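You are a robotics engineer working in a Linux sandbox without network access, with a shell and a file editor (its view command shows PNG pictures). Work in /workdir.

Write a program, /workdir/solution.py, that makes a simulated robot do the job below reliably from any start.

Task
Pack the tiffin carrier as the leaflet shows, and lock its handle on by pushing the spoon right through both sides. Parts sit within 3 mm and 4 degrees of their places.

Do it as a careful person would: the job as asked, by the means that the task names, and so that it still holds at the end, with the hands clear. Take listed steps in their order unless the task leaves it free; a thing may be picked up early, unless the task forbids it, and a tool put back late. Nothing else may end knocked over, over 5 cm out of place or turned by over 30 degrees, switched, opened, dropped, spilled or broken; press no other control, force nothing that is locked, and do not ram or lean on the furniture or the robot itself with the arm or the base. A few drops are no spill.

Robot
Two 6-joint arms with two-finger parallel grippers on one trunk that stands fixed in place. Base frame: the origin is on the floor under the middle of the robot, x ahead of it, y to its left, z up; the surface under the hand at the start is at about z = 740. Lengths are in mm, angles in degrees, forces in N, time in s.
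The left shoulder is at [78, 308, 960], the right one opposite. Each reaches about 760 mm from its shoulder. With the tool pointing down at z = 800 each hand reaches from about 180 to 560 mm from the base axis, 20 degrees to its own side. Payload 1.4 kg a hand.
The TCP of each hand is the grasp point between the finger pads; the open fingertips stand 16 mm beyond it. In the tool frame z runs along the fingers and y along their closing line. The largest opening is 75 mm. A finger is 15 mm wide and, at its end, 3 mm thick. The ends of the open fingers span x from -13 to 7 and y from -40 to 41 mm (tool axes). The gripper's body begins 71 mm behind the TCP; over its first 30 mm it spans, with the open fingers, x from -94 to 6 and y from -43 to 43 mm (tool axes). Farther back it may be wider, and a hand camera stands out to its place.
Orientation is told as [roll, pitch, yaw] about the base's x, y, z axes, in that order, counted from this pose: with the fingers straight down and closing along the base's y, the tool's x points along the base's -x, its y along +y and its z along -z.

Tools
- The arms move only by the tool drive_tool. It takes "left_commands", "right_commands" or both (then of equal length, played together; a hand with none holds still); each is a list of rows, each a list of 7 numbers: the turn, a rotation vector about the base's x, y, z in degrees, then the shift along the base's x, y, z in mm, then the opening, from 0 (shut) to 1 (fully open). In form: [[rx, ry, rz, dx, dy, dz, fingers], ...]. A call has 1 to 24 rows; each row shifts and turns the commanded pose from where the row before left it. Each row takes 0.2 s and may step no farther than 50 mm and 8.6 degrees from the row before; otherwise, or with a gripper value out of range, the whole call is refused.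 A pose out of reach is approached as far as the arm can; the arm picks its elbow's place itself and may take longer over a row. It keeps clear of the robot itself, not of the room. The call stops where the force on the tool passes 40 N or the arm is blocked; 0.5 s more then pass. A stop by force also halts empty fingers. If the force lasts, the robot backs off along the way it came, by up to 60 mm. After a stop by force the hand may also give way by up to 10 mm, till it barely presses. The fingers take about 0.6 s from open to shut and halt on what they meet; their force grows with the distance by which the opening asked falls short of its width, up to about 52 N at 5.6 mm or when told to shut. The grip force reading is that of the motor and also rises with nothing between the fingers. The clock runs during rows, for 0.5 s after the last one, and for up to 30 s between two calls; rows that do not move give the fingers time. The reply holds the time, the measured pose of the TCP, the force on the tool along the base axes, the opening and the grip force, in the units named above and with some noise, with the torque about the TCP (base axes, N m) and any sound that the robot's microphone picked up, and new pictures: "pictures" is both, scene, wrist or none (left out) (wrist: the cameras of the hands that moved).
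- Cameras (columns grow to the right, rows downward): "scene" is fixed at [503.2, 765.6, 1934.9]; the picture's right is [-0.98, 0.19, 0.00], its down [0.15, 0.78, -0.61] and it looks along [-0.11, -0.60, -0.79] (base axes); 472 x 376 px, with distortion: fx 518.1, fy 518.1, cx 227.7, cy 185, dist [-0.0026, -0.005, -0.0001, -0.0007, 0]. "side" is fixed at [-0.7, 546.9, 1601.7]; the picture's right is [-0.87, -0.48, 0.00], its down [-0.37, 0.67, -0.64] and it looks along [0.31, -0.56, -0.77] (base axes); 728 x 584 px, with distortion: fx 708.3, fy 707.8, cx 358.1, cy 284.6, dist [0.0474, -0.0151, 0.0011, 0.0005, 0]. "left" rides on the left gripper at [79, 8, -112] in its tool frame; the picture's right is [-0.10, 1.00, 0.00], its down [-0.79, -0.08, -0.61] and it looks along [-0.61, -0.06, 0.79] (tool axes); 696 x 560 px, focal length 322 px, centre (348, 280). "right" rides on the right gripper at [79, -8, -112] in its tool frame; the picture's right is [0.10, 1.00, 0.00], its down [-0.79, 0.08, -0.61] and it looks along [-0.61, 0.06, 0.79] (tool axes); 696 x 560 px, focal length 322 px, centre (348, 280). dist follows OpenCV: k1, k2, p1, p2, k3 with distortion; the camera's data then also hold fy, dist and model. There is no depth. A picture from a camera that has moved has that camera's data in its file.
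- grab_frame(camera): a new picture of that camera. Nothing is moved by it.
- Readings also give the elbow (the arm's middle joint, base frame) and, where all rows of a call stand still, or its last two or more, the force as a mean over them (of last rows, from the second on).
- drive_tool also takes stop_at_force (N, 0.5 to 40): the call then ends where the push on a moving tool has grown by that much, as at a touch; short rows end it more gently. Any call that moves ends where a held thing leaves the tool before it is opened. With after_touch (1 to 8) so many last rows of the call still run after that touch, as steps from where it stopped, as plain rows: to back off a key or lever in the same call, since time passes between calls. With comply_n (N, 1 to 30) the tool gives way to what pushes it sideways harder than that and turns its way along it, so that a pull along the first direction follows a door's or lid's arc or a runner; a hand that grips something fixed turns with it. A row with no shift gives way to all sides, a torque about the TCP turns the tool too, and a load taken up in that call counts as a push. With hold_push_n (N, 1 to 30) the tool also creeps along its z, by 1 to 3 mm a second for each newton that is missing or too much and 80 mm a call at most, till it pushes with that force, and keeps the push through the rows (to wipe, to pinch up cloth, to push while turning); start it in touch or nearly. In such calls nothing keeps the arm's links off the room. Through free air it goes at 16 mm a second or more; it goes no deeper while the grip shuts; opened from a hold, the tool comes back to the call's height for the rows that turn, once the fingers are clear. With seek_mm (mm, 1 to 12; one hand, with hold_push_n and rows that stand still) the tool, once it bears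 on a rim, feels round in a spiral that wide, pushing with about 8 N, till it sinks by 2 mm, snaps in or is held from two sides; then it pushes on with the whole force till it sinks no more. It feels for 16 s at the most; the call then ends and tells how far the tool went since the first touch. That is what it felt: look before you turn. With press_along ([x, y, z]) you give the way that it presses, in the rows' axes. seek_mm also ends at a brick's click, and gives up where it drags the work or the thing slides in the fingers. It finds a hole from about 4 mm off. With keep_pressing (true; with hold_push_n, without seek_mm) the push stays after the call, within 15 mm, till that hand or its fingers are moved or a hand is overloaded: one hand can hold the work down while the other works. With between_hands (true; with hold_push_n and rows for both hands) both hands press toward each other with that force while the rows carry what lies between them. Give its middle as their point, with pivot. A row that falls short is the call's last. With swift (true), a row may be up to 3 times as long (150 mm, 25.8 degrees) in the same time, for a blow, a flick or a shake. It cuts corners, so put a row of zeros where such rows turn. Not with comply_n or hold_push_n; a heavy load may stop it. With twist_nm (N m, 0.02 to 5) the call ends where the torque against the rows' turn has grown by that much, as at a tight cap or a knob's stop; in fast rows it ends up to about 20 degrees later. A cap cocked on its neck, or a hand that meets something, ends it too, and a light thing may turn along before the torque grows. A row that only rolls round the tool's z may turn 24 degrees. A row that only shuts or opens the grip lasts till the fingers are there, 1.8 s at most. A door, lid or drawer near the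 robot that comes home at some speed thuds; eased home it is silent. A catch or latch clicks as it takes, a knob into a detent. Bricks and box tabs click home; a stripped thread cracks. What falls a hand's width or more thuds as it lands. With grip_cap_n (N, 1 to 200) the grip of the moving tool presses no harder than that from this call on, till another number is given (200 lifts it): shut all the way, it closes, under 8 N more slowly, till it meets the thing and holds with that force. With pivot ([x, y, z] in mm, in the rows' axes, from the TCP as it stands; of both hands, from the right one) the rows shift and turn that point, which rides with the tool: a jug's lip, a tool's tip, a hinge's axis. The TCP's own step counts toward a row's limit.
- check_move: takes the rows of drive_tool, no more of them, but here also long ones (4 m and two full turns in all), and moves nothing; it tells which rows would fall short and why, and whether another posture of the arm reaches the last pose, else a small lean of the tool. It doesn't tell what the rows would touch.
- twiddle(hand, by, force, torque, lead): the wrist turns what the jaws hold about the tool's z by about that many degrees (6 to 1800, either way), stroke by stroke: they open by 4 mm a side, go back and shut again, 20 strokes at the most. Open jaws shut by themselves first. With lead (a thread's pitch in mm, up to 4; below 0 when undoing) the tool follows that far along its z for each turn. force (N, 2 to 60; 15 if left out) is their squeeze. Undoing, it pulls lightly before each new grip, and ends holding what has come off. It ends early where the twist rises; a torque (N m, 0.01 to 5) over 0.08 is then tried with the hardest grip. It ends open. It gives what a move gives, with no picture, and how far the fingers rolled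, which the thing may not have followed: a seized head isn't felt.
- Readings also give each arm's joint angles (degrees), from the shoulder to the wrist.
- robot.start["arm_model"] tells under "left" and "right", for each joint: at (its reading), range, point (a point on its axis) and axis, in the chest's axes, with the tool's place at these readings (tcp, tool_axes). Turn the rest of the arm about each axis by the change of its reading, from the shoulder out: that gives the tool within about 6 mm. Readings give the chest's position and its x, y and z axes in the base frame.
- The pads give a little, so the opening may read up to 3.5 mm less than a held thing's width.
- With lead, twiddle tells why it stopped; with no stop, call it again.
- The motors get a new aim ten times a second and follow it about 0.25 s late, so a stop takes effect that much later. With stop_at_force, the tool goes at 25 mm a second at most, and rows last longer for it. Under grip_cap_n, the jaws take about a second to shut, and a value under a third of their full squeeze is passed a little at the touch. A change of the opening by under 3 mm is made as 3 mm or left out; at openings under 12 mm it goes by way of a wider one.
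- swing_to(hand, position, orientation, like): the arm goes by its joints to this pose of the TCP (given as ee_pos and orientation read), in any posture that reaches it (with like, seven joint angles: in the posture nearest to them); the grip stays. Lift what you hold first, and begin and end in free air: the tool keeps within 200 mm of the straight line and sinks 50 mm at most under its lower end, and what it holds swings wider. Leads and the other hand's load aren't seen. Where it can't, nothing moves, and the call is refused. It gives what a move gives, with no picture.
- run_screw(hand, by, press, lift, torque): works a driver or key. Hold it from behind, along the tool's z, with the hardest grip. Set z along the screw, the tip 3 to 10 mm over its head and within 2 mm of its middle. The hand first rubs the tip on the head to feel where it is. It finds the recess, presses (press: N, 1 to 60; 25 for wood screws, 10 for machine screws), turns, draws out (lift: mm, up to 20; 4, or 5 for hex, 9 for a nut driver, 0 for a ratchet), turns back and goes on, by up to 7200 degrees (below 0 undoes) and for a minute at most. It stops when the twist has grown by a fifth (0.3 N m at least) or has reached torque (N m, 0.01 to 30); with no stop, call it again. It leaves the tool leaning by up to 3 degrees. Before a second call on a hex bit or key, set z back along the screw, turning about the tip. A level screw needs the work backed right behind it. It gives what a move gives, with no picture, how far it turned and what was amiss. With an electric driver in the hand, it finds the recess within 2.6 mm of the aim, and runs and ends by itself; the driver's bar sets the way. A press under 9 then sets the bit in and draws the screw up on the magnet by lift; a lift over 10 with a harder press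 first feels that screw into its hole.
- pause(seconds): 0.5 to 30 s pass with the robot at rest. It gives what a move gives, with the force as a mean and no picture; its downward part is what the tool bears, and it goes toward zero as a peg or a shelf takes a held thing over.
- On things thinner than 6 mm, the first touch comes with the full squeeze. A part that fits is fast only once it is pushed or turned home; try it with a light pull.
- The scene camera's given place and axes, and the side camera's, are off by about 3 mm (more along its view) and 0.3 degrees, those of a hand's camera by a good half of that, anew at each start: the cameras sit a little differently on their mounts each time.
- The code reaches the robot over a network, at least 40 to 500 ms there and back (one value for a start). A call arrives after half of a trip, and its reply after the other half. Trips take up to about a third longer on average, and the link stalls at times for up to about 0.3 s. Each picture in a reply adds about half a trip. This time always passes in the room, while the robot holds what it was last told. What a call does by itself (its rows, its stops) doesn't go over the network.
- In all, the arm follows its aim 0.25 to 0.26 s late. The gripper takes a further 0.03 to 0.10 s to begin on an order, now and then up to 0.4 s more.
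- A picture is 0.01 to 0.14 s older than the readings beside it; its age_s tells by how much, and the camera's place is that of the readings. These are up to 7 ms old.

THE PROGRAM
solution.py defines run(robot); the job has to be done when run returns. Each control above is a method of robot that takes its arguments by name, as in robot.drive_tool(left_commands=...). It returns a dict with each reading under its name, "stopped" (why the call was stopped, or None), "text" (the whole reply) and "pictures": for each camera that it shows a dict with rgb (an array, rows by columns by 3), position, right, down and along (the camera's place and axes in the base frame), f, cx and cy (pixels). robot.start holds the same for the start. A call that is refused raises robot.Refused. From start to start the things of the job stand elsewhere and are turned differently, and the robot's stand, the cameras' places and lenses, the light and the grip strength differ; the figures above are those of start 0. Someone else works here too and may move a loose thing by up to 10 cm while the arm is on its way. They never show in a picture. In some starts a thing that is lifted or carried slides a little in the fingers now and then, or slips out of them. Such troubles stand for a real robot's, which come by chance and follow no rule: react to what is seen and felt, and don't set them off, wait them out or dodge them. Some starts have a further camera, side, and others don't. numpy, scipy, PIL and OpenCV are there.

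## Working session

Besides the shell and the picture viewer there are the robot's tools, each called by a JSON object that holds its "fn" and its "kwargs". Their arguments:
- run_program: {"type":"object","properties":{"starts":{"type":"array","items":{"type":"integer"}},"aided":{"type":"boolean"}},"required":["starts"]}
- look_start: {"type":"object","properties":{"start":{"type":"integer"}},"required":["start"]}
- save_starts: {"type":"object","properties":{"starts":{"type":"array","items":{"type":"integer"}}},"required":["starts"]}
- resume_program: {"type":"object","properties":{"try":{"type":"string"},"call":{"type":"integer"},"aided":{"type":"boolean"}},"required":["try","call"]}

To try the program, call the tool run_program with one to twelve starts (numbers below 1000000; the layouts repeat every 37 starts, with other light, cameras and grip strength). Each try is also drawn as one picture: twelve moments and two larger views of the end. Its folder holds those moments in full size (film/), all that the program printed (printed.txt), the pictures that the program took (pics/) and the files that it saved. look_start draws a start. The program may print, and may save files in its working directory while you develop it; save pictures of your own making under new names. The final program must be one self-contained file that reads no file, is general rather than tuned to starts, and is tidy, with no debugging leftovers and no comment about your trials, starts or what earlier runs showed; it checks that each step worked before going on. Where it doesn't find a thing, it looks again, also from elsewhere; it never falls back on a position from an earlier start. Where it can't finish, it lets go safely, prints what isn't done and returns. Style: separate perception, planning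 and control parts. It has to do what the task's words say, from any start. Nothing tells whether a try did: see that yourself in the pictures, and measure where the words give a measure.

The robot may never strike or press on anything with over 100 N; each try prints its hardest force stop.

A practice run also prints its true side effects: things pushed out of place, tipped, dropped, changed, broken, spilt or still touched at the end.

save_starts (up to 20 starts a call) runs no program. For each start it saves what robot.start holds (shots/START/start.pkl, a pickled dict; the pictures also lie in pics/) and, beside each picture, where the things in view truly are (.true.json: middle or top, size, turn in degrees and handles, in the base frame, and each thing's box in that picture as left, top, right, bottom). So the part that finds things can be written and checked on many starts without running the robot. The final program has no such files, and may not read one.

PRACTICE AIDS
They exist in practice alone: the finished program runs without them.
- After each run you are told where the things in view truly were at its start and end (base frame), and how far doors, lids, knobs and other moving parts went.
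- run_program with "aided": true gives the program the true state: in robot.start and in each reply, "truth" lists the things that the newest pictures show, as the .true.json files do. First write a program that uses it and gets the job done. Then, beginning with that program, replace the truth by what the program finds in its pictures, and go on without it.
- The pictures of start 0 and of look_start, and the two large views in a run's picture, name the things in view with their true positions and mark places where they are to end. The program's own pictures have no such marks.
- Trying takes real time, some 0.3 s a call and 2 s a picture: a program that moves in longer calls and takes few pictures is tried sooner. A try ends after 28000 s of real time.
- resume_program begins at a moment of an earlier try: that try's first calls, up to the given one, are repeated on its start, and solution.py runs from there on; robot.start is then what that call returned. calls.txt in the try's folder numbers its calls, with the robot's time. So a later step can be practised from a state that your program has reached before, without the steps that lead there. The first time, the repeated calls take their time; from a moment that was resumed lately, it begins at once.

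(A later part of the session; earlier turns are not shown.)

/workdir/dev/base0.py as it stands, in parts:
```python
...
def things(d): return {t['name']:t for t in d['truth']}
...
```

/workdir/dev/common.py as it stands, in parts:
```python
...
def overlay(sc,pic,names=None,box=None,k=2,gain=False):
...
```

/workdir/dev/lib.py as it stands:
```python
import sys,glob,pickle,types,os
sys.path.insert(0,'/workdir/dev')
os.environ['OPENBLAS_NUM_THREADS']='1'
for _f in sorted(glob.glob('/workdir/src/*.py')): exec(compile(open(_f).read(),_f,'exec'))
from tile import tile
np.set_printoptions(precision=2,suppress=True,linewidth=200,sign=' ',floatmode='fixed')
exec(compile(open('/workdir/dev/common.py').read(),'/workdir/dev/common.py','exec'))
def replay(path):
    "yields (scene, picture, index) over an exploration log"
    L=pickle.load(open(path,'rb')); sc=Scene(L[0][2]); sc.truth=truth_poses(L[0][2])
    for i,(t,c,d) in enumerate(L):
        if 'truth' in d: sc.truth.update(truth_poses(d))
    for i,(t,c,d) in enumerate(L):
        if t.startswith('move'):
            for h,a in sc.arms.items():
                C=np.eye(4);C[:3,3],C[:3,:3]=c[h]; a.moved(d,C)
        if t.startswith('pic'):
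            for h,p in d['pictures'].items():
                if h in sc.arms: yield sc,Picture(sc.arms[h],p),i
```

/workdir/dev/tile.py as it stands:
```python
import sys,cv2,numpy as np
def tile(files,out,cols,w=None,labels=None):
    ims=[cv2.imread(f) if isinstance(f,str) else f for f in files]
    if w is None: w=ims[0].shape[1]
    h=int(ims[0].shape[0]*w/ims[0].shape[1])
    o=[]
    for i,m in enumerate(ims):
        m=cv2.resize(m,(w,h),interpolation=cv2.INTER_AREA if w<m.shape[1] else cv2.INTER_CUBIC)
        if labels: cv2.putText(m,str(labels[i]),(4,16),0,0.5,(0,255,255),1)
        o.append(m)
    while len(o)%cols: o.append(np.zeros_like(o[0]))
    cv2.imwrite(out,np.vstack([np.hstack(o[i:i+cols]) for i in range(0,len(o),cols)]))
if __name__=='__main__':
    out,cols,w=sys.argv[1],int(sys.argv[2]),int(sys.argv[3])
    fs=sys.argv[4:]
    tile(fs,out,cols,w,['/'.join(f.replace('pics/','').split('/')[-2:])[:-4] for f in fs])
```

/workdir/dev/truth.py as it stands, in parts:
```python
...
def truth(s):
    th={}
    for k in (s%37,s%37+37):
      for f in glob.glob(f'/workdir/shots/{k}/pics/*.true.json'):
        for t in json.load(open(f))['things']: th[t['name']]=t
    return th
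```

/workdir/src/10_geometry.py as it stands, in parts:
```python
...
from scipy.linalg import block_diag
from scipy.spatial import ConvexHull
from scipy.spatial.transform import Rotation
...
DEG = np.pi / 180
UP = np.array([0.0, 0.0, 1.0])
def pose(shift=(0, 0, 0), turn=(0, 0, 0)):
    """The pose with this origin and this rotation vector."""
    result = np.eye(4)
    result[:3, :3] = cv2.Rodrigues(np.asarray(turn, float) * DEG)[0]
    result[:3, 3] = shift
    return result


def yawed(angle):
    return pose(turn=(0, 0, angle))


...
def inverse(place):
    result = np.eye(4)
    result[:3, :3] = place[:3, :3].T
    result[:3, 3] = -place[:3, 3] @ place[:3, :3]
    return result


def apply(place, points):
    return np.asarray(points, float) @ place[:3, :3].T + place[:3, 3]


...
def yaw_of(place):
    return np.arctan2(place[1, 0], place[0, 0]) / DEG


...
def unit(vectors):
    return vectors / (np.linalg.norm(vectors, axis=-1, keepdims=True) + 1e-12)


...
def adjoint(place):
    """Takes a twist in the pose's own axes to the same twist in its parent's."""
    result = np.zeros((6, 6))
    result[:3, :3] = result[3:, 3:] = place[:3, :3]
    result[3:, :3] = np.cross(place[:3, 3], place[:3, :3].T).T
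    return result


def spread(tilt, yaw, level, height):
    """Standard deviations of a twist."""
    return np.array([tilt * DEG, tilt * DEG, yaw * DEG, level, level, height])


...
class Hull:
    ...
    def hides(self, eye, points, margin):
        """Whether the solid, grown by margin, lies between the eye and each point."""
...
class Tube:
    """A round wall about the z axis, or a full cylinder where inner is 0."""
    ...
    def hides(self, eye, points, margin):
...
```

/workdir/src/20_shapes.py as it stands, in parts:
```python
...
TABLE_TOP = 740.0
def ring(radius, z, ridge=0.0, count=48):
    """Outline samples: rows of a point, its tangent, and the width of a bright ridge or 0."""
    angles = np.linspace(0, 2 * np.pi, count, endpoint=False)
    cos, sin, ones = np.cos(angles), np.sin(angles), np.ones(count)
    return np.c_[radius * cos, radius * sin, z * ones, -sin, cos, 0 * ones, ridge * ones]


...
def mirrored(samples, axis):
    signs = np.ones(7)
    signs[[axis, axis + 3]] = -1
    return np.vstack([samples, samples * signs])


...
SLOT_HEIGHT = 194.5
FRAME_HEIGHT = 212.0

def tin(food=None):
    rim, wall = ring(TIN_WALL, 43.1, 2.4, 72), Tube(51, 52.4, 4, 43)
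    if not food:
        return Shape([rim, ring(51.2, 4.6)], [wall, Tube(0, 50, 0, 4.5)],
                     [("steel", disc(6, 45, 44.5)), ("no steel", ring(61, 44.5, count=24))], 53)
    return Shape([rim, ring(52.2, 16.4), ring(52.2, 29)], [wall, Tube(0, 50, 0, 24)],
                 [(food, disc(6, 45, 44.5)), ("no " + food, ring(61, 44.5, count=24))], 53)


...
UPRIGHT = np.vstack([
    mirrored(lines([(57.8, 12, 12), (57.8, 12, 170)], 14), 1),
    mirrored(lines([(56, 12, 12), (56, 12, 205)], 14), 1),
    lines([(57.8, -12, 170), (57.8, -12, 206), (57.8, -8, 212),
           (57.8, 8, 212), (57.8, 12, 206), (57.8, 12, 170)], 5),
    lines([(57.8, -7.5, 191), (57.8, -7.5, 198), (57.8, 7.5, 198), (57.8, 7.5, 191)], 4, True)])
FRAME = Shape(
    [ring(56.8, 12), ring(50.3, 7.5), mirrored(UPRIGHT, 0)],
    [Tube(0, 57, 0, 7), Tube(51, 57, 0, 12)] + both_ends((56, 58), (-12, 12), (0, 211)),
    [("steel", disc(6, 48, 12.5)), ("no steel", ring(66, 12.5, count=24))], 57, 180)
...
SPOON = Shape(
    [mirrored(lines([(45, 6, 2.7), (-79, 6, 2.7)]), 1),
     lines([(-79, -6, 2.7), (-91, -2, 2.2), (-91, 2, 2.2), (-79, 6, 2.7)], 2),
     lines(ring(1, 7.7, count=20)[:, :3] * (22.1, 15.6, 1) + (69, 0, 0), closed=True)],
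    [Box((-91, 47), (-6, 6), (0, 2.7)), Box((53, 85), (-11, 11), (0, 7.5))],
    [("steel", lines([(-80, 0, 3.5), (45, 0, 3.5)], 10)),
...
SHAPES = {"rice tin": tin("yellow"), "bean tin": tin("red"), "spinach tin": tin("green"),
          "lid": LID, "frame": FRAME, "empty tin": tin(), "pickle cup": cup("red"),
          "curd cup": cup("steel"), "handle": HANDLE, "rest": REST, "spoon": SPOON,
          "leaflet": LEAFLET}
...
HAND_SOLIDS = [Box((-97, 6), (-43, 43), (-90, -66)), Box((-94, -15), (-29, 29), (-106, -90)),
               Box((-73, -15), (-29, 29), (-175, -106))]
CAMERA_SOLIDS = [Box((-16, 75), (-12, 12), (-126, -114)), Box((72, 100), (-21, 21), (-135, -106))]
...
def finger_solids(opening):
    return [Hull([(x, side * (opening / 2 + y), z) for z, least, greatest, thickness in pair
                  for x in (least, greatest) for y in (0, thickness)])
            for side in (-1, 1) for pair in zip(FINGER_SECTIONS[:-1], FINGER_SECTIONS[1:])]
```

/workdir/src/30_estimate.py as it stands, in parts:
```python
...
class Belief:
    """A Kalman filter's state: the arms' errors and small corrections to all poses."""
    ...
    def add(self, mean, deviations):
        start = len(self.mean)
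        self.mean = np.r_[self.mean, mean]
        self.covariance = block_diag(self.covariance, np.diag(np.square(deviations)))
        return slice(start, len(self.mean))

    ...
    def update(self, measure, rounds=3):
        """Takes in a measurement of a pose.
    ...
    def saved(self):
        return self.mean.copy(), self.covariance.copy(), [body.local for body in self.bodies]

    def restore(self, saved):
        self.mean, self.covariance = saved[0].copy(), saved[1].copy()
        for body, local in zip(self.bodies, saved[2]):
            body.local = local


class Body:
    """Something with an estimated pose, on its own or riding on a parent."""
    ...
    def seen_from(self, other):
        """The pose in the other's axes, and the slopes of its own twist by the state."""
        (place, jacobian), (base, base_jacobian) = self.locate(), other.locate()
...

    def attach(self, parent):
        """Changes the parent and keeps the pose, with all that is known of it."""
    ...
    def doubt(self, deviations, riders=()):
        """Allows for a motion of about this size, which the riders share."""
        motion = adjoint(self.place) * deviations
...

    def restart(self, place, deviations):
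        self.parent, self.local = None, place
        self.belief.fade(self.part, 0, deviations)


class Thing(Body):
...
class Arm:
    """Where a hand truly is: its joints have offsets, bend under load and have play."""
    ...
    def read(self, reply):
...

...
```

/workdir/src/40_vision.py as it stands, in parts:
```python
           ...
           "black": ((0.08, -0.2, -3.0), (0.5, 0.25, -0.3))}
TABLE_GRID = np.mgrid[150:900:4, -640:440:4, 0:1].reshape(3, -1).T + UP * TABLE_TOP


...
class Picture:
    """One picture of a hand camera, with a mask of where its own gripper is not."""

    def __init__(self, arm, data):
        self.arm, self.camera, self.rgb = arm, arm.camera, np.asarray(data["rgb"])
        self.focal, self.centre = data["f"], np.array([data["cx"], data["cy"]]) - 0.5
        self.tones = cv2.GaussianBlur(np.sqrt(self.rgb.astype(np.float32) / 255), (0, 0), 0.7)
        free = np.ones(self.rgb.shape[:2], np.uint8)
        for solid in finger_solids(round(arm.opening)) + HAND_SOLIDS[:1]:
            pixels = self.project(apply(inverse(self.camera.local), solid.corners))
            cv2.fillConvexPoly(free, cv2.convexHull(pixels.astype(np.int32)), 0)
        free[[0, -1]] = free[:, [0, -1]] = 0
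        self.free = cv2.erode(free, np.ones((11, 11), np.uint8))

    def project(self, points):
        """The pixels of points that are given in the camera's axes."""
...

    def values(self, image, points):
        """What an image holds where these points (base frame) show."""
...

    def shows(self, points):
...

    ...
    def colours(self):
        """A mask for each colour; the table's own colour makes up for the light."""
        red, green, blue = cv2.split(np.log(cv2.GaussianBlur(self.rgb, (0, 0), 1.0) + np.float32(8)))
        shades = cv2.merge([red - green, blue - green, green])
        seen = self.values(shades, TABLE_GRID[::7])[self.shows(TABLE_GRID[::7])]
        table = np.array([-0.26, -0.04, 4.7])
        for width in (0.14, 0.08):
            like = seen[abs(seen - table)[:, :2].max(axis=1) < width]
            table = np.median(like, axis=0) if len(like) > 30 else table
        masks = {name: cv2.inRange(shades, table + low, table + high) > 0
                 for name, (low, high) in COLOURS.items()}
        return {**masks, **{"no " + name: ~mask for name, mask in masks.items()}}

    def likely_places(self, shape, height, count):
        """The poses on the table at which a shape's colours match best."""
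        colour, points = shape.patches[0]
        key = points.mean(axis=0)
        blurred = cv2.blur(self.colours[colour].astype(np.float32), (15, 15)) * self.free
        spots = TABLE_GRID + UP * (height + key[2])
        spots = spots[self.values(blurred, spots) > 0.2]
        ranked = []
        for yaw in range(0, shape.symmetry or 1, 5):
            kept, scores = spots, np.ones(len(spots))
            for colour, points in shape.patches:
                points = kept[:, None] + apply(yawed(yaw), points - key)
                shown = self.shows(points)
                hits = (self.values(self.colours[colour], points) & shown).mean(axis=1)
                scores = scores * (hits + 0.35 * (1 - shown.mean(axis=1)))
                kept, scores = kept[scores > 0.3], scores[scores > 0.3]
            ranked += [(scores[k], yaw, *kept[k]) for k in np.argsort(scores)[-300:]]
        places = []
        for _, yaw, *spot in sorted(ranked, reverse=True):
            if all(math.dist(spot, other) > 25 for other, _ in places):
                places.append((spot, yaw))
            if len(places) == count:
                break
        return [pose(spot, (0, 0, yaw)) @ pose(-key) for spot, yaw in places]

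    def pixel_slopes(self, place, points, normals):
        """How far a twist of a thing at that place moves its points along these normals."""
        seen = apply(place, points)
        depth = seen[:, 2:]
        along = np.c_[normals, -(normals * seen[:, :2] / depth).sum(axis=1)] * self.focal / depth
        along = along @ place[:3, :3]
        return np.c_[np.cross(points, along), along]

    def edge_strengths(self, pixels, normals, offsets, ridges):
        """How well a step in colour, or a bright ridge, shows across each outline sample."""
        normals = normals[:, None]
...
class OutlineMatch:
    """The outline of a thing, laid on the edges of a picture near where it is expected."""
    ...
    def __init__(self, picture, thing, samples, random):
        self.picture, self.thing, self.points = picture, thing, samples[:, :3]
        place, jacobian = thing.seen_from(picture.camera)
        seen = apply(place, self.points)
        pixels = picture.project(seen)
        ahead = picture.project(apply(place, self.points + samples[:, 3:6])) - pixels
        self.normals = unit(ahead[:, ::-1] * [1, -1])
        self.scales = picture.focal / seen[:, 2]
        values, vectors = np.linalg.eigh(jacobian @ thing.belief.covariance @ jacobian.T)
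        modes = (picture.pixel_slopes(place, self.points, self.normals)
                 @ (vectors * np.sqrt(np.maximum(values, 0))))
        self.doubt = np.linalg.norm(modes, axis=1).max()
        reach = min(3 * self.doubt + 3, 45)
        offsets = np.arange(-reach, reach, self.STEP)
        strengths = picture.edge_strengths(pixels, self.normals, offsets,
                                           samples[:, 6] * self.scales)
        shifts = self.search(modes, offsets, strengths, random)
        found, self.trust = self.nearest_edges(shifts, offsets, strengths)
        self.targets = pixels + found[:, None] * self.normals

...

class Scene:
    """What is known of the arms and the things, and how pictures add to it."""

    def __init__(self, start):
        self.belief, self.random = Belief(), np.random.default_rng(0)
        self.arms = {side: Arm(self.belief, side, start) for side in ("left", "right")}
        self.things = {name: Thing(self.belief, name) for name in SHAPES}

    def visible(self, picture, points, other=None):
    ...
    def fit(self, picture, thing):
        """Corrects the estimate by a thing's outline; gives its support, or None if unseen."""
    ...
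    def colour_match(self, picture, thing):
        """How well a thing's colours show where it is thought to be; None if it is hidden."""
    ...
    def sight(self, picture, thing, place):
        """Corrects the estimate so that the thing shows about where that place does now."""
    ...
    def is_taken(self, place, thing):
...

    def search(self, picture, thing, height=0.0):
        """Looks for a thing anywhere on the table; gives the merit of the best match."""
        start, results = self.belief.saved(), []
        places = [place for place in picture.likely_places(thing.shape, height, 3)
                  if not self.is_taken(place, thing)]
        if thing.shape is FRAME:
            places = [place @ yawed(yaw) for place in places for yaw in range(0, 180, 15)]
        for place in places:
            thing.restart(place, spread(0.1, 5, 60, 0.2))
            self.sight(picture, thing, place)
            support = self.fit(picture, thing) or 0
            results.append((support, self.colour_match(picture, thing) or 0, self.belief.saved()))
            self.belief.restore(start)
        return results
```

```bash
cd /workdir && python3 - <<'E'
s=open('src/10_geometry.py').read()
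s=s.replace('''    result[3:, :3] = np.cross(place[:3, 3], place[:3, :3].T).T
''','''    x, y, z = place[:3, 3]
    result[3:, :3] = np.array([[0, -z, y], [z, 0, -x], [-y, x, 0]]) @ place[:3, :3]
''')
open('src/10_geometry.py','w').write(s)
s=open('src/20_shapes.py').read()
s=s.replace('"frame": FRAME, "empty tin": tin(),','"empty tin": tin(), "frame": FRAME,')
open('src/20_shapes.py','w').write(s)
s=open('src/40_vision.py').read()
s=s.replace('''TABLE_GRID = np.mgrid[150:900:4, -640:440:4, 0:1].reshape(3, -1).T + UP * TABLE_TOP
''','''GRID_STEP = 3
TABLE_GRID = np.moveaxis(np.mgrid[120:900:GRID_STEP, -660:460:GRID_STEP, 0:1], 0, -1)[:, :, 0]
TABLE_GRID = TABLE_GRID + UP * TABLE_TOP
''')
s=s.replace("seen = self.values(shades, TABLE_GRID[::7])[self.shows(TABLE_GRID[::7])]","seen = self.values(shades, TABLE_GRID[::5, ::5])[self.shows(TABLE_GRID[::5, ::5])]")
a=s.index('    def likely_places'); b=s.index('    def pixel_slopes')
s=s[:a]+'''    def likely_places(self, shape, height, count):
        """The poses at that height over the table at which a shape's colours match best."""
        key = shape.patches[0][1].mean(axis=0) * [1, 1, 0]
        yaws = range(0, shape.symmetry, 4) if shape.symmetry and shape is not FRAME else [0]
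        scores = np.ones((len(yaws), *TABLE_GRID.shape[:2]), np.float32)
        _, rows, columns = scores.shape
        for colour, points in shape.patches:
            plane = TABLE_GRID + UP * (height + points[:, 2].mean())
            hits = np.where(self.shows(plane), self.values(self.colours[colour], plane), 0.4)
            hits = np.pad(hits.astype(np.float32), 80, constant_values=0.4)
            for score, yaw in zip(scores, yaws):
                steps = np.rint(apply(yawed(yaw), points - key) / GRID_STEP).astype(int) + 80
                score *= sum(hits[i:i + rows, j:j + columns] for i, j, _ in steps) / len(steps)
        scores = gaussian_filter(scores, 0.8, mode=("wrap", "nearest", "nearest"), truncate=2)
        places = []
        while len(places) < count and scores.max() > 0.25:
            turn, i, j = np.unravel_index(scores.argmax(), scores.shape)
            places.append(pose(TABLE_GRID[i, j] + UP * height, (0, 0, yaws[turn])) @ pose(-key))
            scores[:, max(i - 13, 0):i + 14, max(j - 13, 0):j + 14] = 0
        return places

    def outline_pixels(self, place, samples):
        """The pixels and normals of outline samples, for a place in the camera's axes."""
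        pixels = self.project(apply(place, samples[:, :3]))
        ahead = self.project(apply(place, samples[:, :3] + samples[:, 3:6])) - pixels
        return pixels, unit(ahead[:, ::-1] * [1, -1])

    def outline_strength(self, place, samples):
        """How strong the edges are close to an outline at that place (base frame)."""
        pixels, normals = self.outline_pixels(inverse(self.camera.place) @ place, samples)
        strengths = self.edge_strengths(pixels, normals, np.arange(-2.0, 3), samples[:, 6])
        shown = self.shows(apply(place, samples[:, :3]))
        return np.mean((np.minimum(strengths.max(axis=1), 0.1) - 0.03) * shown)

'''+s[b:]
s=s.replace('''        seen = apply(place, self.points)
        pixels = picture.project(seen)
        ahead = picture.project(apply(place, self.points + samples[:, 3:6])) - pixels
        self.normals = unit(ahead[:, ::-1] * [1, -1])
        self.scales = picture.focal / seen[:, 2]
''','''        pixels, self.normals = picture.outline_pixels(place, samples)
        self.scales = picture.focal / apply(place, self.points)[:, 2]
''')
a=s.index('    def search(self, picture, thing')
s=s[:a]+'''    def merit(self, picture, thing):
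        """Fits a thing's outline, and tells how well outline and colours then match."""
        support = self.fit(picture, thing)
        colours = self.colour_match(picture, thing)
        if support is None:
            return None
        return support * (0.8 if colours is None else min(1, 0.2 + 1.6 * colours))

    def search(self, picture, thing):
        """Looks for a thing anywhere on the table."""
        start, best = self.belief.saved(), (SURE, None)
        height = REST_HEIGHT if thing.shape is SPOON else 0
        for place in picture.likely_places(thing.shape, height, 3):
            if self.is_taken(place, thing):
                continue
            if thing.shape is FRAME:
                place = self.with_uprights(picture, thing, place)
            if not thing.found:
                thing.restart(place, spread(0.1, 3, 60, 0.2))
            self.sight(picture, thing, place)
            merit = self.merit(picture, thing) or 0
            if merit > best[0] and self.colour_match(picture, thing):
                best = merit, self.belief.saved()
            self.belief.restore(start)
        if best[1]:
            self.belief.restore(best[1])
            thing.found = True
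        return best[0] if best[1] else None

    def with_uprights(self, picture, frame, place):
        """The frame's place, turned about its round base till its uprights lie on edges."""
        start = self.belief.saved()
        frame.restart(place, spread(0.1, 0.1, 5, 0.2))
        self.fit(picture, frame)
        place = max((frame.place @ yawed(yaw) for yaw in range(0, 180, 2)),
                    key=lambda turned: picture.outline_strength(turned, mirrored(UPRIGHT, 0)))
        self.belief.restore(start)
        return place

    def track(self, picture, thing):
        """Looks for a thing where it is thought to be."""
        start = self.belief.saved()
        merit = self.merit(picture, thing)
        if (merit or 0) < LIKELY:
            self.belief.restore(start)
        return merit

    def calibrate(self, picture):
        """Takes the bulk of an arm's errors from the shapes of the tins in its first picture."""
        covariance = self.belief.covariance.copy()
        known = [thing for thing in self.things.values() if thing.found]
        for name in ("rice tin", "spinach tin", "bean tin", "lid", "pickle cup"):
            self.search(picture, self.things[name])
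        self.belief.covariance = 0.97 * self.belief.covariance + 0.03 * covariance
        for thing in self.things.values():
            if thing not in known:
                thing.doubt(spread(0, 0, 3, 0))

    def observe(self, picture, wanted=()):
        """Tracks all known things, nearest first, and searches for the wanted ones."""
        eye = picture.camera.place[:3, 3]
        known = sorted((thing for thing in self.things.values() if thing.found),
                       key=lambda thing: (thing.shape.symmetry, math.dist(thing.place[:3, 3], eye)))
        merits = {thing.name: self.track(picture, thing) for thing in known}
        for name in wanted:
            if not self.things[name].found:
                merits[name] = self.search(picture, self.things[name])
        return merits

'''
s=s.replace('GRID_STEP = 3','SURE, LIKELY = 0.42, 0.3\nGRID_STEP = 3')
open('src/40_vision.py','w').write(s)
E
sed -i 's/^from scipy.spatial import ConvexHull$/from scipy.ndimage import gaussian_filter\nfrom scipy.spatial import ConvexHull/' src/10_geometry.py
sed -i 's/^FRAME_HEIGHT = 212.0$/FRAME_HEIGHT = 212.0\nREST_HEIGHT = 16.0/' src/20_shapes.py
cat >> dev/common.py <<'E'
def gauge(sc,truth,names=('rice tin','spinach tin','bean tin','empty tin','lid','frame','pickle cup','curd cup')):
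    "planar pose that takes the estimate to the truth"
    names=[n for n in names if sc.things[n].found and n in truth]
    a=np.array([sc.things[n].place[:2,3]@[1,1j] for n in names]); b=np.array([truth[n][:2,3]@[1,1j] for n in names]); w=np.ones(len(a))
    for _ in range(8):
        ma,mb=np.average(a,weights=w),np.average(b,weights=w); r=np.exp(1j*np.angle((w*(b-mb)*np.conj(a-ma)).sum())); t=mb-r*ma; w=1/(1+abs(r*a+t-b)**2)
    return pose((t.real,t.imag,0),(0,0,np.angle(r)/DEG))
def errors(sc,truth,G):
    o={}
    for n,t in sc.things.items():
        if t.found and n in truth:
            E=inverse(truth[n])@G@t.place; sy=t.shape.symmetry
            o[n]=f'{np.linalg.norm(E[:3,3]):.1f}'+(f'/{(yaw_of(E)+sy/2)%sy-sy/2:.0f}' if sy else '')
        else: o[n]='--'
    return o
E
cat > dev/det1.py <<'E'
from lib import *
import time
for path in sorted(glob.glob(f'runs/010_start{sys.argv[1] if len(sys.argv)>1 else "*"}/log.pkl')):
  seen=set(); t0=time.time(); ims=[]
  for sc,pic,i in replay(path):
    if pic.arm.side not in seen: sc.calibrate(pic); seen.add(pic.arm.side)
    m=sc.observe(pic,SHAPES)
    if len(sys.argv)>1:
        print(i,{k[:4]:round(float(v),2) for k,v in m.items() if v is not None},sc.belief.mean[pic.arm.offset]); ims.append(overlay(sc,pic))
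  G=gauge(sc,sc.truth)
  print(path[9:16],round(time.time()-t0,1),G[:2,3],*[f'{k[:4]} {v}' for k,v in errors(sc,sc.truth,G).items()])
  if ims: tile(ims,'v/a.png',2,900)
E
timeout 500 python3 dev/det1.py
```

```text
start11 4.8 [-3.11  5.28] rice 0.6 bean 0.5 spin 0.1 lid 0.3 empt 0.2 fram 0.3/-0 pick 0.9 curd 0.4 hand 0.9/-0 rest 1.5/0 spoo 1.9/-0 leaf 2.5/0
start13 5.2 [-0.58 -1.94] rice 0.9 bean 0.2 spin 1.0 lid 0.3 empt 0.5 fram 0.6/-17 pick 1.3 curd 0.6 hand 0.7/-1 rest 0.9/0 spoo 2.2/-0 leaf 3.1/-0
start17 5.0 [-4.61 11.06] rice 0.3 bean 0.8 spin 0.5 lid 0.4 empt 0.5 fram 0.4/-1 pick 4.3 curd -- hand 0.7/1 rest 0.4/0 spoo 2.5/-0 leaf 4.5/1
start20 4.7 [ 3.86  1.38] rice 0.6 bean 0.9 spin 0.3 lid 0.1 empt 0.5 fram 0.5/-0 pick 0.2 curd 0.9 hand 0.6/0 rest 1.6/-0 spoo 3.2/-0 leaf 3.1/0
start24 4.9 [-2.07  5.40] rice 0.5 bean 0.4 spin 0.7 lid 0.7 empt 0.7 fram 0.3/31 pick 0.8 curd 0.2 hand 0.7/0 rest 1.8/0 spoo 4.2/180 leaf 4.0/-0
start25 4.5 [11.68 -4.55] rice 0.3 bean 0.6 spin 0.4 lid 0.4 empt 0.1 fram 0.6/-1 pick 0.9 curd -- hand -- rest 10.0/1 spoo 560.4/-6 leaf 593.6/-91
start3/ 4.2 [-22.97   4.97] rice 0.2 bean 0.3 spin 0.6 lid 0.4 empt 0.7 fram 0.5/-0 pick 0.4 curd 0.6 hand 0.5/-1 rest 1.5/1 spoo 554.9/-170 leaf 2.7/0
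start31 5.7 [ 11.63 -26.11] rice 12.5 bean 23.6 spin 5.8 lid 4.0 empt 195.3 fram -- pick 0.2 curd 0.2 hand 565.1/-2 rest 9.2/-2 spoo 6.7/-2 leaf 15.4/-1
start33 4.7 [-27.78   3.79] rice 1.4 bean 1.6 spin 0.9 lid 0.8 empt 0.5 fram 0.4/-1 pick 2.4 curd 0.5 hand 1.3/-0 rest 2.2/-0 spoo 3.3/-1 leaf 3.9/-0
start34 4.3 [ 0.99  9.42] rice 1.0 bean 0.7 spin 0.3 lid 0.5 empt 0.6 fram 0.4/-0 pick 0.4 curd 0.8 hand 0.8/-0 rest 2.0/-0 spoo 2.5/-1 leaf 7.9/-0
start36 4.8 [-5.24  4.09] rice 0.2 bean 0.8 spin 0.2 lid 0.6 empt 0.3 fram 0.6/-0 pick 0.3 curd 0.6 hand 0.8/-0 rest 1.3/0 spoo 3.2/-0 leaf 5.2/-0
start8/ 4.2 [ 1.40  7.31] rice 0.4 bean 0.6 spin 0.2 lid 0.5 empt 0.6 fram 0.4/61 pick 0.8 curd 0.8 hand 1.4/-0 rest 1.3/1 spoo 2.7/-0 leaf 10.8/-7
```

```bash
cd /workdir && python3 dev/det1.py 31
```

```text
3 {'lid': 0.6, 'pick': 0.79, 'rice': 0.43, 'bean': 0.55, 'spin': 0.53, 'empt': 0.52, 'curd': 0.51} [ 0.18  0.23  1.04  0.53 -4.30  2.60]
5 {'spin': 0.84, 'curd': 0.26, 'lid': 0.45, 'empt': 0.1, 'pick': 0.74, 'bean': 0.12, 'spoo': 0.68, 'leaf': 0.54} [-0.40 -2.51  2.61  2.00 -3.71  1.50]
7 {'lid': 0.62, 'empt': 0.11, 'rice': 0.39, 'bean': 0.27, 'spoo': 0.59, 'leaf': 0.42, 'rest': 0.49} [-0.11 -3.42  3.37  2.26 -3.01  1.15]
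10 {'rice': 0.86, 'bean': 0.09, 'lid': 0.02, 'empt': 0.04, 'spin': 0.41, 'pick': 0.2, 'rest': 0.21, 'spoo': 0.39, 'leaf': 0.07} [-0.28 -2.46  0.10 -1.91  0.24 -3.91]
12 {'bean': 0.43, 'empt': 0.03, 'rest': 0.02, 'spoo': 0.03, 'leaf': 0.25, 'hand': 0.42} [-1.58 -1.78  0.64 -2.62 -0.21 -5.84]
14 {'rice': 0.17, 'bean': 0.56, 'lid': 0.01, 'empt': 0.0, 'spin': 0.15, 'curd': 0.11, 'rest': 0.14, 'spoo': 0.39, 'leaf': 0.19} [-1.60 -1.94  0.68 -2.50 -0.39 -5.79]
start31 5.9 [ 11.63 -26.11] rice 12.5 bean 23.6 spin 5.8 lid 4.0 empt 195.3 fram -- pick 0.2 curd 0.2 hand 565.1/-2 rest 9.2/-2 spoo 6.7/-2 leaf 15.4/-1
```

View /workdir/v/a.png

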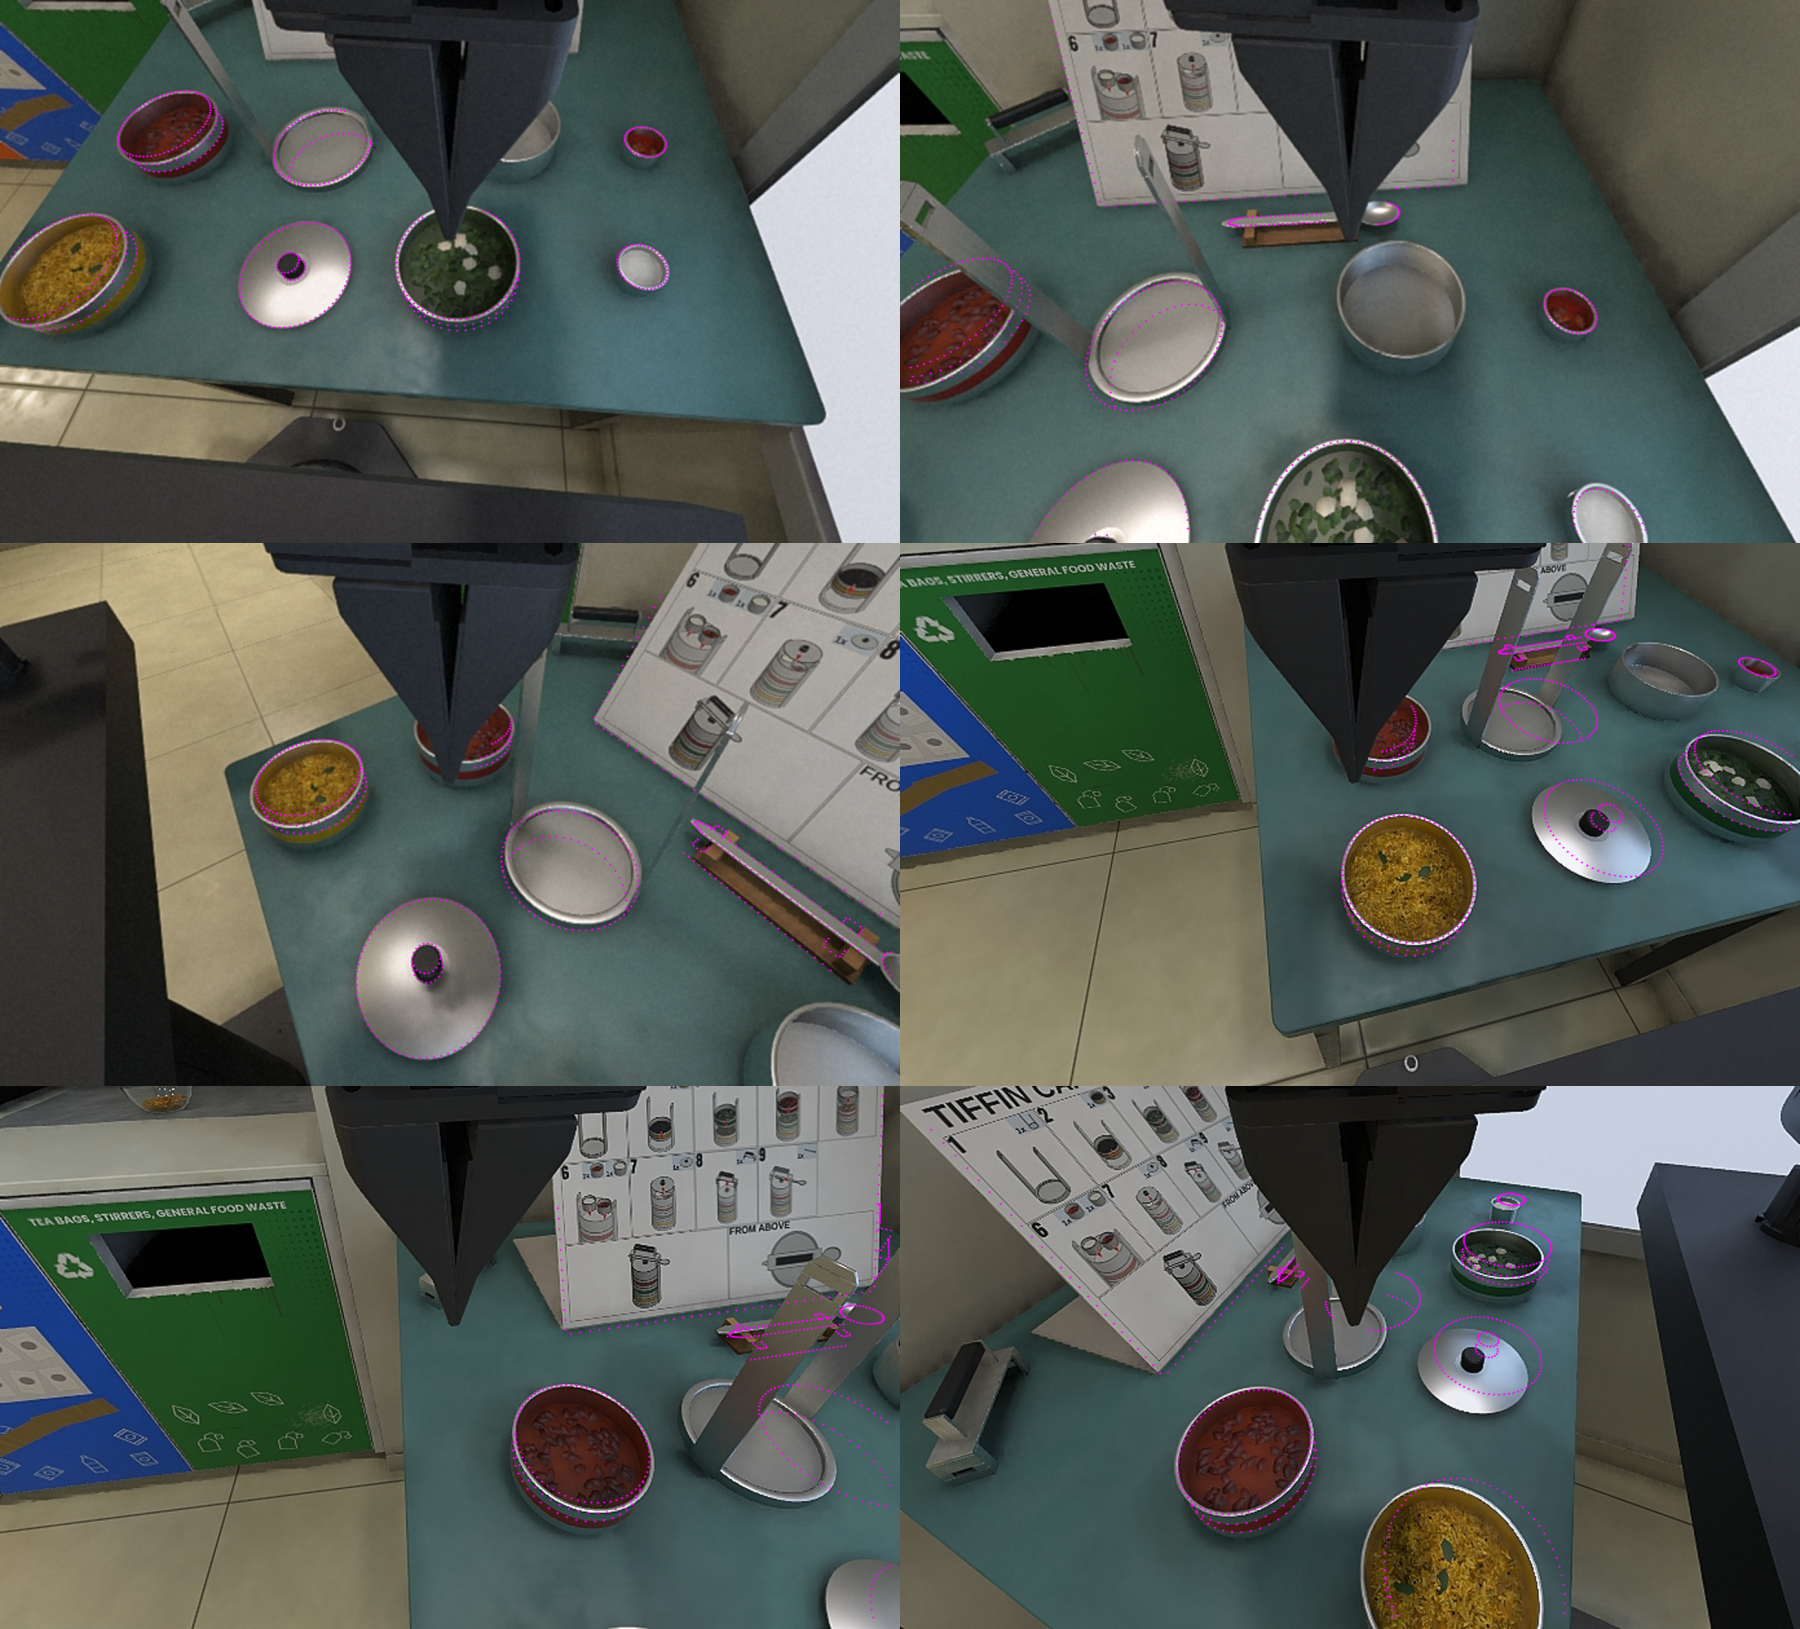

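```bash
cd /workdir && python3 - <<'E'
s=open('src/20_shapes.py').read()
s=s.replace('ring(52.2, 16.4), ring(52.2, 29)','ring(52.2, 16.4, count=32), ring(52.2, 29, count=32)')
s=s.replace('''count=32)], [wall, Tube(0, 50, 0, 24)],
                 [''','''count=32)],
                 [wall, Tube(0, 50, 0, 24)],
                 [''')
open('src/20_shapes.py','w').write(s)
s=open('src/40_vision.py').read()
a=s.index('    def likely_places'); b=s.index('    def outline_pixels')
s=s[:a]+s[b:]
a=s.index('class Scene:')
s=s[:a]+'''def colour_map(pictures, colour, height):
    """Over the table's grid, the share of the pictures that show a colour at that height."""
    plane, hits, views = TABLE_GRID + UP * height, 0.1, 0.3
    for picture in pictures:
        seen = picture.values(picture.free * (1 + picture.colours[colour]), plane)
        hits, views = hits + (seen == 2), views + (seen > 0)
    return (hits / views).astype(np.float32)


def likely_places(pictures, shape, height, allowed, count=3):
    """The poses at that height over the table at which a shape's colours match best."""
    key = shape.patches[0][1].mean(axis=0) * [1, 1, 0]
    yaws = range(0, shape.symmetry, 4) if shape.symmetry and shape is not FRAME else [0]
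    scores = np.tile(allowed.astype(np.float32), (len(yaws), 1, 1))
    _, rows, columns = scores.shape
    for colour, points in shape.patches:
        hits = np.pad(colour_map(pictures, colour, height + points[:, 2].mean()), 80)
        for score, yaw in zip(scores, yaws):
            steps = np.rint(apply(yawed(yaw), points - key) / GRID_STEP).astype(int) + 80
            score *= sum(hits[i:i + rows, j:j + columns] for i, j, _ in steps) / len(steps)
    scores = gaussian_filter(scores, 0.8, mode=("wrap", "nearest", "nearest"), truncate=2)
    places = []
    while len(places) < count and scores.max() > 0.45 ** len(shape.patches):
        turn, i, j = np.unravel_index(scores.argmax(), scores.shape)
        places.append(pose(TABLE_GRID[i, j] + UP * height, (0, 0, yaws[turn])) @ pose(-key))
        scores[:, max(i - 13, 0):i + 14, max(j - 13, 0):j + 14] = 0
    return places


class Scene:
    """What is known of the arms, the table and the things, and how pictures add to it."""

    def __init__(self, start):
        self.belief, self.random = Belief(), np.random.default_rng(0)
        self.arms = {side: Arm(self.belief, side, start) for side in ("left", "right")}
        self.things = {name: Thing(self.belief, name) for name in SHAPES}
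        self.viewpoints = itertools.cycle(
            [Body(self.belief, np.eye(4), np.zeros(6)) for _ in range(KEPT_PICTURES)])
        self.table = np.array([TABLE_GRID[0, 0, :2], TABLE_GRID[-1, -1, :2]])

    def picture(self, side, data):
        screens = [(arm.place, finger_solids(round(arm.opening)) + HAND_SOLIDS + CAMERA_SOLIDS, 3)
                   for arm in self.arms.values() if arm.side != side]
        return Picture(self.arms[side], data, screens)

    def keep(self, picture):
        """Leaves the picture's viewpoint in the filter, for use after the arm has moved on."""
        viewpoint = next(self.viewpoints)
        viewpoint.restart(np.eye(4), np.zeros(6), picture.camera)
        viewpoint.attach(None)
        picture.camera = viewpoint

    def visible(self, picture, points, owner=None):
        """Which of these points (base frame) of a thing the picture shows."""
        eye, shown = picture.camera.place[:3, 3], picture.shows(points)
        screens = [(thing.place, thing.shape.solids, -0.5 if thing is owner else 0.5)
                   for thing in self.things.values() if thing.found or thing is owner]
        for place, solids, margin in screens + picture.screens:
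            to_local = inverse(place)
            local_eye, local = apply(to_local, eye), apply(to_local, points)
            for solid in solids:
                if shown.any():
                    shown[shown] = ~solid.hides(local_eye, local[shown], margin)
        return shown

    def fit(self, picture, thing):
        """Corrects the estimate by a thing's outline; gives its support, or None if unseen."""
        outline, match = thing.shape.outline, None
        for attempt in range(3):
            samples = outline[self.visible(picture, apply(thing.place, outline[:, :3]), thing)]
            if len(samples) < 18:
                return None
            before = self.belief.covariance
            match = OutlineMatch(picture, thing, samples, self.random)
            self.belief.update(match.measure)
            if match.doubt < 3 or attempt == 2:
                break
            self.belief.covariance += (before - self.belief.covariance) * (2.5 / match.doubt) ** 2
        return match.support()

    def colour_match(self, picture, thing):
        """How well a thing's colours show where it is thought to be; None if it is hidden."""
        shares = []
        for colour, points in thing.shape.patches:
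            points = apply(thing.place, points)
            shown = self.visible(picture, points, thing)
            if shown.mean() > 0.3:
                shares.append(picture.values(picture.colours[colour], points[shown]).mean())
            elif not shares:
                return None
        return np.prod(shares)

    def track(self, picture, thing):
        """Looks for a thing where it is thought to be; gives the match's merit, if it shows."""
        start = self.belief.saved()
        merit = self.fit(picture, thing)
        if merit is not None:
            colours = self.colour_match(picture, thing)
            merit *= 0.9 if colours is None else min(1, 0.5 + colours)
        if (merit or 0) < LIKELY:
            self.belief.restore(start)
        return merit

    def observe(self, picture):
        """Tracks all known things: the round ones first, and of them the nearest."""
        eye = picture.camera.place[:3, 3]
        known = sorted((thing for thing in self.things.values() if thing.found),
                       key=lambda thing: (thing.shape.symmetry, math.dist(thing.place[:3, 3], eye)))
        return {thing.name: self.track(picture, thing) for thing in known}

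    def sight(self, picture, thing, place):
        """Corrects the estimate so that the thing shows about where that place does now."""
        key = np.tile(thing.shape.patches[0][1].mean(axis=0), (2, 1))
        target = picture.project(apply(inverse(picture.camera.place) @ place, key[0]))

        def measure():
            seen, jacobian = thing.seen_from(picture.camera)
            noise = np.hypot(2, 3 * picture.focal / seen[2, 3])
            return (target - picture.project(apply(seen, key[0])), np.full(2, noise ** -2),
                    picture.pixel_slopes(seen, key, np.eye(2)), jacobian)

        self.belief.update(measure)

    def free_spots(self, thing):
        """The cells of the table's grid at which no other thing stands."""
        spots = TABLE_GRID[..., :2]
        free = ((spots > self.table[0] - 10) & (spots < self.table[1] + 10)).all(axis=-1)
        for other in self.things.values():
            if other.found and other is not thing and not other.parent:
                free &= (np.linalg.norm(spots - other.place[:2, 3], axis=-1)
                         > other.shape.radius + thing.shape.radius - 15)
        return free

    def search(self, pictures, thing):
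        """Looks for a thing anywhere on the table; gives the weight of evidence found."""
        start, best, evidence = self.belief.saved(), None, 0.15
        height = REST_HEIGHT if thing.shape is SPOON else 0
        for place in likely_places(pictures, thing.shape, height, self.free_spots(thing)):
            points = apply(place, thing.shape.patches[0][1])
            views = sorted(pictures, reverse=True, key=lambda picture: (
                picture.shows(points).mean() ** 2 / math.dist(picture.camera.place[:3, 3], points[0])))
            if thing.shape is FRAME:
                place = self.with_uprights(views, thing, place)
            if not thing.found:
                thing.restart(place, spread(0.1, 3, 60, 0.2))
            self.sight(views[0], thing, place)
            merits = [self.track(picture, thing) for picture in views]
            total = sum(merit - LIKELY for merit in merits if merit is not None)
            if total > evidence:
                best, evidence = self.belief.saved(), total
            self.belief.restore(start)
        if not best:
            return 0
        self.belief.restore(best)
        thing.found = True
        return evidence

    def with_uprights(self, pictures, frame, place):
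        """The frame's place, turned about its round base till its uprights lie on edges."""
        start, uprights = self.belief.saved(), mirrored(UPRIGHT, 0)
        frame.restart(place, spread(0.1, 0.1, 5, 0.2))
        self.fit(pictures[0], frame)
        places = [frame.place @ yawed(yaw) for yaw in range(0, 180, 2)]
        self.belief.restore(start)
        return max(places, key=lambda turned: sum(picture.outline_strength(turned, uprights)
                                                  for picture in pictures))

    def calibrate(self, picture):
        """Finds the bulk of an arm's errors from the plainest things in its first picture."""
        start, trials = self.belief.saved(), []
        things = [self.things[name] for name in LANDMARKS]
        known = [thing.found for thing in things]
        for first in range(len(things)):
            evidence = sum(self.search([picture], thing) for thing in things[first:] + things[:first])
            trials.append((evidence, self.belief.saved(), [thing.found for thing in things]))
            self.belief.restore(start)
            for thing, found in zip(things, known):
                thing.found = found
        _, best, known = max(trials, key=lambda trial: trial[0])
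        self.belief.restore(best)
        self.belief.covariance += 0.03 * start[1]
        for thing, found in zip(things, known):
            thing.found = found
            thing.doubt(spread(0, 0, 1.5, 0))

    def measure_table(self, pictures):
        """Finds the table's bounds; walls stand at its far and right edges."""
        seen = cv2.morphologyEx(np.uint8(colour_map(pictures, "table", 0) > 0.5),
                                cv2.MORPH_OPEN, np.ones((7, 7)))
        _, _, boxes, _ = cv2.connectedComponentsWithStats(seen)
        j, i, columns, rows, _ = max(boxes[1:], key=lambda box: box[4])
        self.table = np.array([TABLE_GRID[i, j, :2], TABLE_GRID[i + rows - 1, j + columns - 1, :2]])

'''
s=s.replace('SURE, LIKELY = 0.42, 0.3','LANDMARKS = ["rice tin", "spinach tin", "bean tin", "lid", "pickle cup"]\nLIKELY = 0.3\nKEPT_PICTURES = 7')
s=s.replace('''    def __init__(self, arm, data):
        self.arm, self.camera, self.rgb = arm, arm.camera, np.asarray(data["rgb"])''','''    def __init__(self, arm, data, screens):
        self.arm, self.camera, self.screens = arm, arm.camera, screens
        self.rgb = np.asarray(data["rgb"])''')
open('src/40_vision.py','w').write(s)
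s=open('src/30_estimate.py').read()
s=s.replace('''    def restart(self, place, deviations):
        self.parent, self.local = None, place''','''    def restart(self, local, deviations, parent=None):
        self.parent, self.local = parent, local''')
open('src/30_estimate.py','w').write(s)
s=open('dev/lib.py').read()
s=s.replace('Picture(sc.arms[h],p)','sc.picture(h,p)')
open('dev/lib.py','w').write(s)
E
cat > dev/det1.py <<'E'
from lib import *
import time
from multiprocessing import Pool
cv2.setNumThreads(1)
def one(path):
  seen=set(); t0=time.time(); pics=[]
  for sc,pic,i in replay(path):
    if pic.arm.side not in seen: sc.calibrate(pic); seen.add(pic.arm.side)
    m=sc.observe(pic)
    for n in LANDMARKS:
        if not sc.things[n].found: sc.search([pic],sc.things[n])
    sc.keep(pic); pics.append(pic)
    if len(sys.argv)>1: print(i,{k[:4]:round(float(v),2) for k,v in m.items() if v is not None},sc.belief.mean[pic.arm.offset])
  sc.measure_table(pics); ev={}
  for n,t in sc.things.items():
      if not t.found: ev[n]=sc.search(pics,t)
  G=gauge(sc,sc.truth)
  print(path[14:16],round(time.time()-t0),sc.table[0].astype(int),np.diff(sc.table,axis=0)[0].astype(int),*[f'{k[:4]} {v}'+(f'({ev[k]:.1f})' if k in ev else '') for k,v in errors(sc,sc.truth,G).items()])
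  if len(sys.argv)>1: tile([overlay(sc,p) for p in pics],'v/a.png',2,900)
Pool(2).map(one,sorted(glob.glob(f'runs/010_start{sys.argv[1] if len(sys.argv)>1 else "*"}/log.pkl')))
E
timeout 500 python3 -u dev/det1.py
```

```text
17 8 [ 174 -519] [ 642  762] rice 0.1 bean 0.9 spin 0.8 lid 0.3 empt 0.3(1.7) fram 1.0/-0(1.7) pick 4.2 curd --(0.0) hand 0.9/1(1.3) rest --(0.0) spoo 1.9/0(2.0) leaf 2.8/0(2.5)
11 8 [ 165 -522] [ 612  753] rice 0.7 bean 0.3 spin 0.1 lid 0.3 empt 0.3(1.7) fram 0.4/-0(1.5) pick 1.2 curd 0.2(1.0) hand 0.6/0(1.3) rest --(0.0) spoo 2.1/-0(1.6) leaf 3.2/0(1.4)
20 7 [ 165 -525] [ 627  753] rice 0.4 bean 0.6 spin 0.9 lid 0.2 empt 0.3(1.0) fram 0.3/-1(1.7) pick 0.0 curd --(0.0) hand 0.5/0(1.8) rest --(0.0) spoo 3.0/-0(2.2) leaf 2.9/0(2.0)
13 7 [ 162 -414] [ 504  753] rice 0.5 bean 0.2 spin 1.3 lid 0.2 empt 0.5(2.0) fram 0.5/-0(1.6) pick 1.4 curd 0.7(2.1) hand 0.7/-1(1.0) rest --(0.0) spoo 2.0/-1(2.3) leaf 3.5/-0(1.9)
3/ 7 [ 168 -534] [ 570  753] rice 0.2 bean 0.4 spin 0.2 lid 0.3 empt 0.4(0.8) fram 0.2/0(1.8) pick 0.7 curd 0.5(0.8) hand 1.1/-0(0.9) rest --(0.0) spoo 2.2/0(2.0) leaf 2.4/0(2.1)
24 7 [ 264 -477] [ 630  750] rice 0.1 bean 0.2 spin 0.9 lid 0.3 empt 0.5(0.7) fram 0.8/-1(1.8) pick 1.4 curd 0.3(0.6) hand 0.2/0(0.6) rest 2.3/-0(1.6) spoo 3.0/-1(1.9) leaf 3.2/-0(1.9)
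31 7 [ 198 -570] [ 555  750] rice 0.2 bean 0.6 spin 0.7 lid 0.2 empt 0.4(1.1) fram 0.7/-1(1.7) pick 0.2 curd 0.5(1.5) hand 0.8/-0(0.6) rest --(0.0) spoo 3.2/0(2.3) leaf 3.8/0(1.5)
25 7 [ 198 -522] [ 624  750] rice 0.2 bean 0.5 spin 0.5 lid 0.3 empt 0.2(1.9) fram 0.5/-1(2.1) pick 1.1 curd --(0.0) hand 0.7/-0(0.8) rest --(0.0) spoo 2.6/-1(2.1) leaf 3.0/0(2.2)
33 7 [ 234 -516] [ 621  753] rice 0.7 bean 1.6 spin 1.2 lid 0.4 empt 0.3(1.6) fram 0.4/-1(1.7) pick 0.9 curd 0.3(2.2) hand 0.8/-0(1.3) rest 2.2/-0(1.7) spoo 3.4/-0(2.0) leaf 3.7/-0(1.7)
36 7 [ 219 -423] [ 552  753] rice 0.4 bean 0.6 spin 0.2 lid 0.8 empt 0.5(2.4) fram 0.6/-0(1.5) pick 0.2 curd 0.5(1.6) hand 0.8/-0(1.0) rest 6.1/-6(0.8) spoo 2.7/-1(2.4) leaf 3.9/-0(2.1)
34 7 [ 171 -417] [ 636  753] rice 0.8 bean 0.6 spin 0.2 lid 0.5 empt 0.4(1.1) fram 0.5/-1(1.7) pick 0.6 curd 0.5(0.9) hand 0.8/-0(0.7) rest 1.3/0(2.4) spoo 2.4/-1(2.6) leaf 3.4/-0(2.1)
8/ 7 [ 219 -513] [ 630  747] rice 0.1 bean 0.2 spin 0.3 lid 0.3 empt 1.0(1.5) fram 0.3/-0(1.6) pick 1.4 curd 0.4(0.5) hand 0.7/-1(0.8) rest 2.7/0(1.7) spoo 2.9/0(2.0) leaf 5.1/-0(1.7)
```

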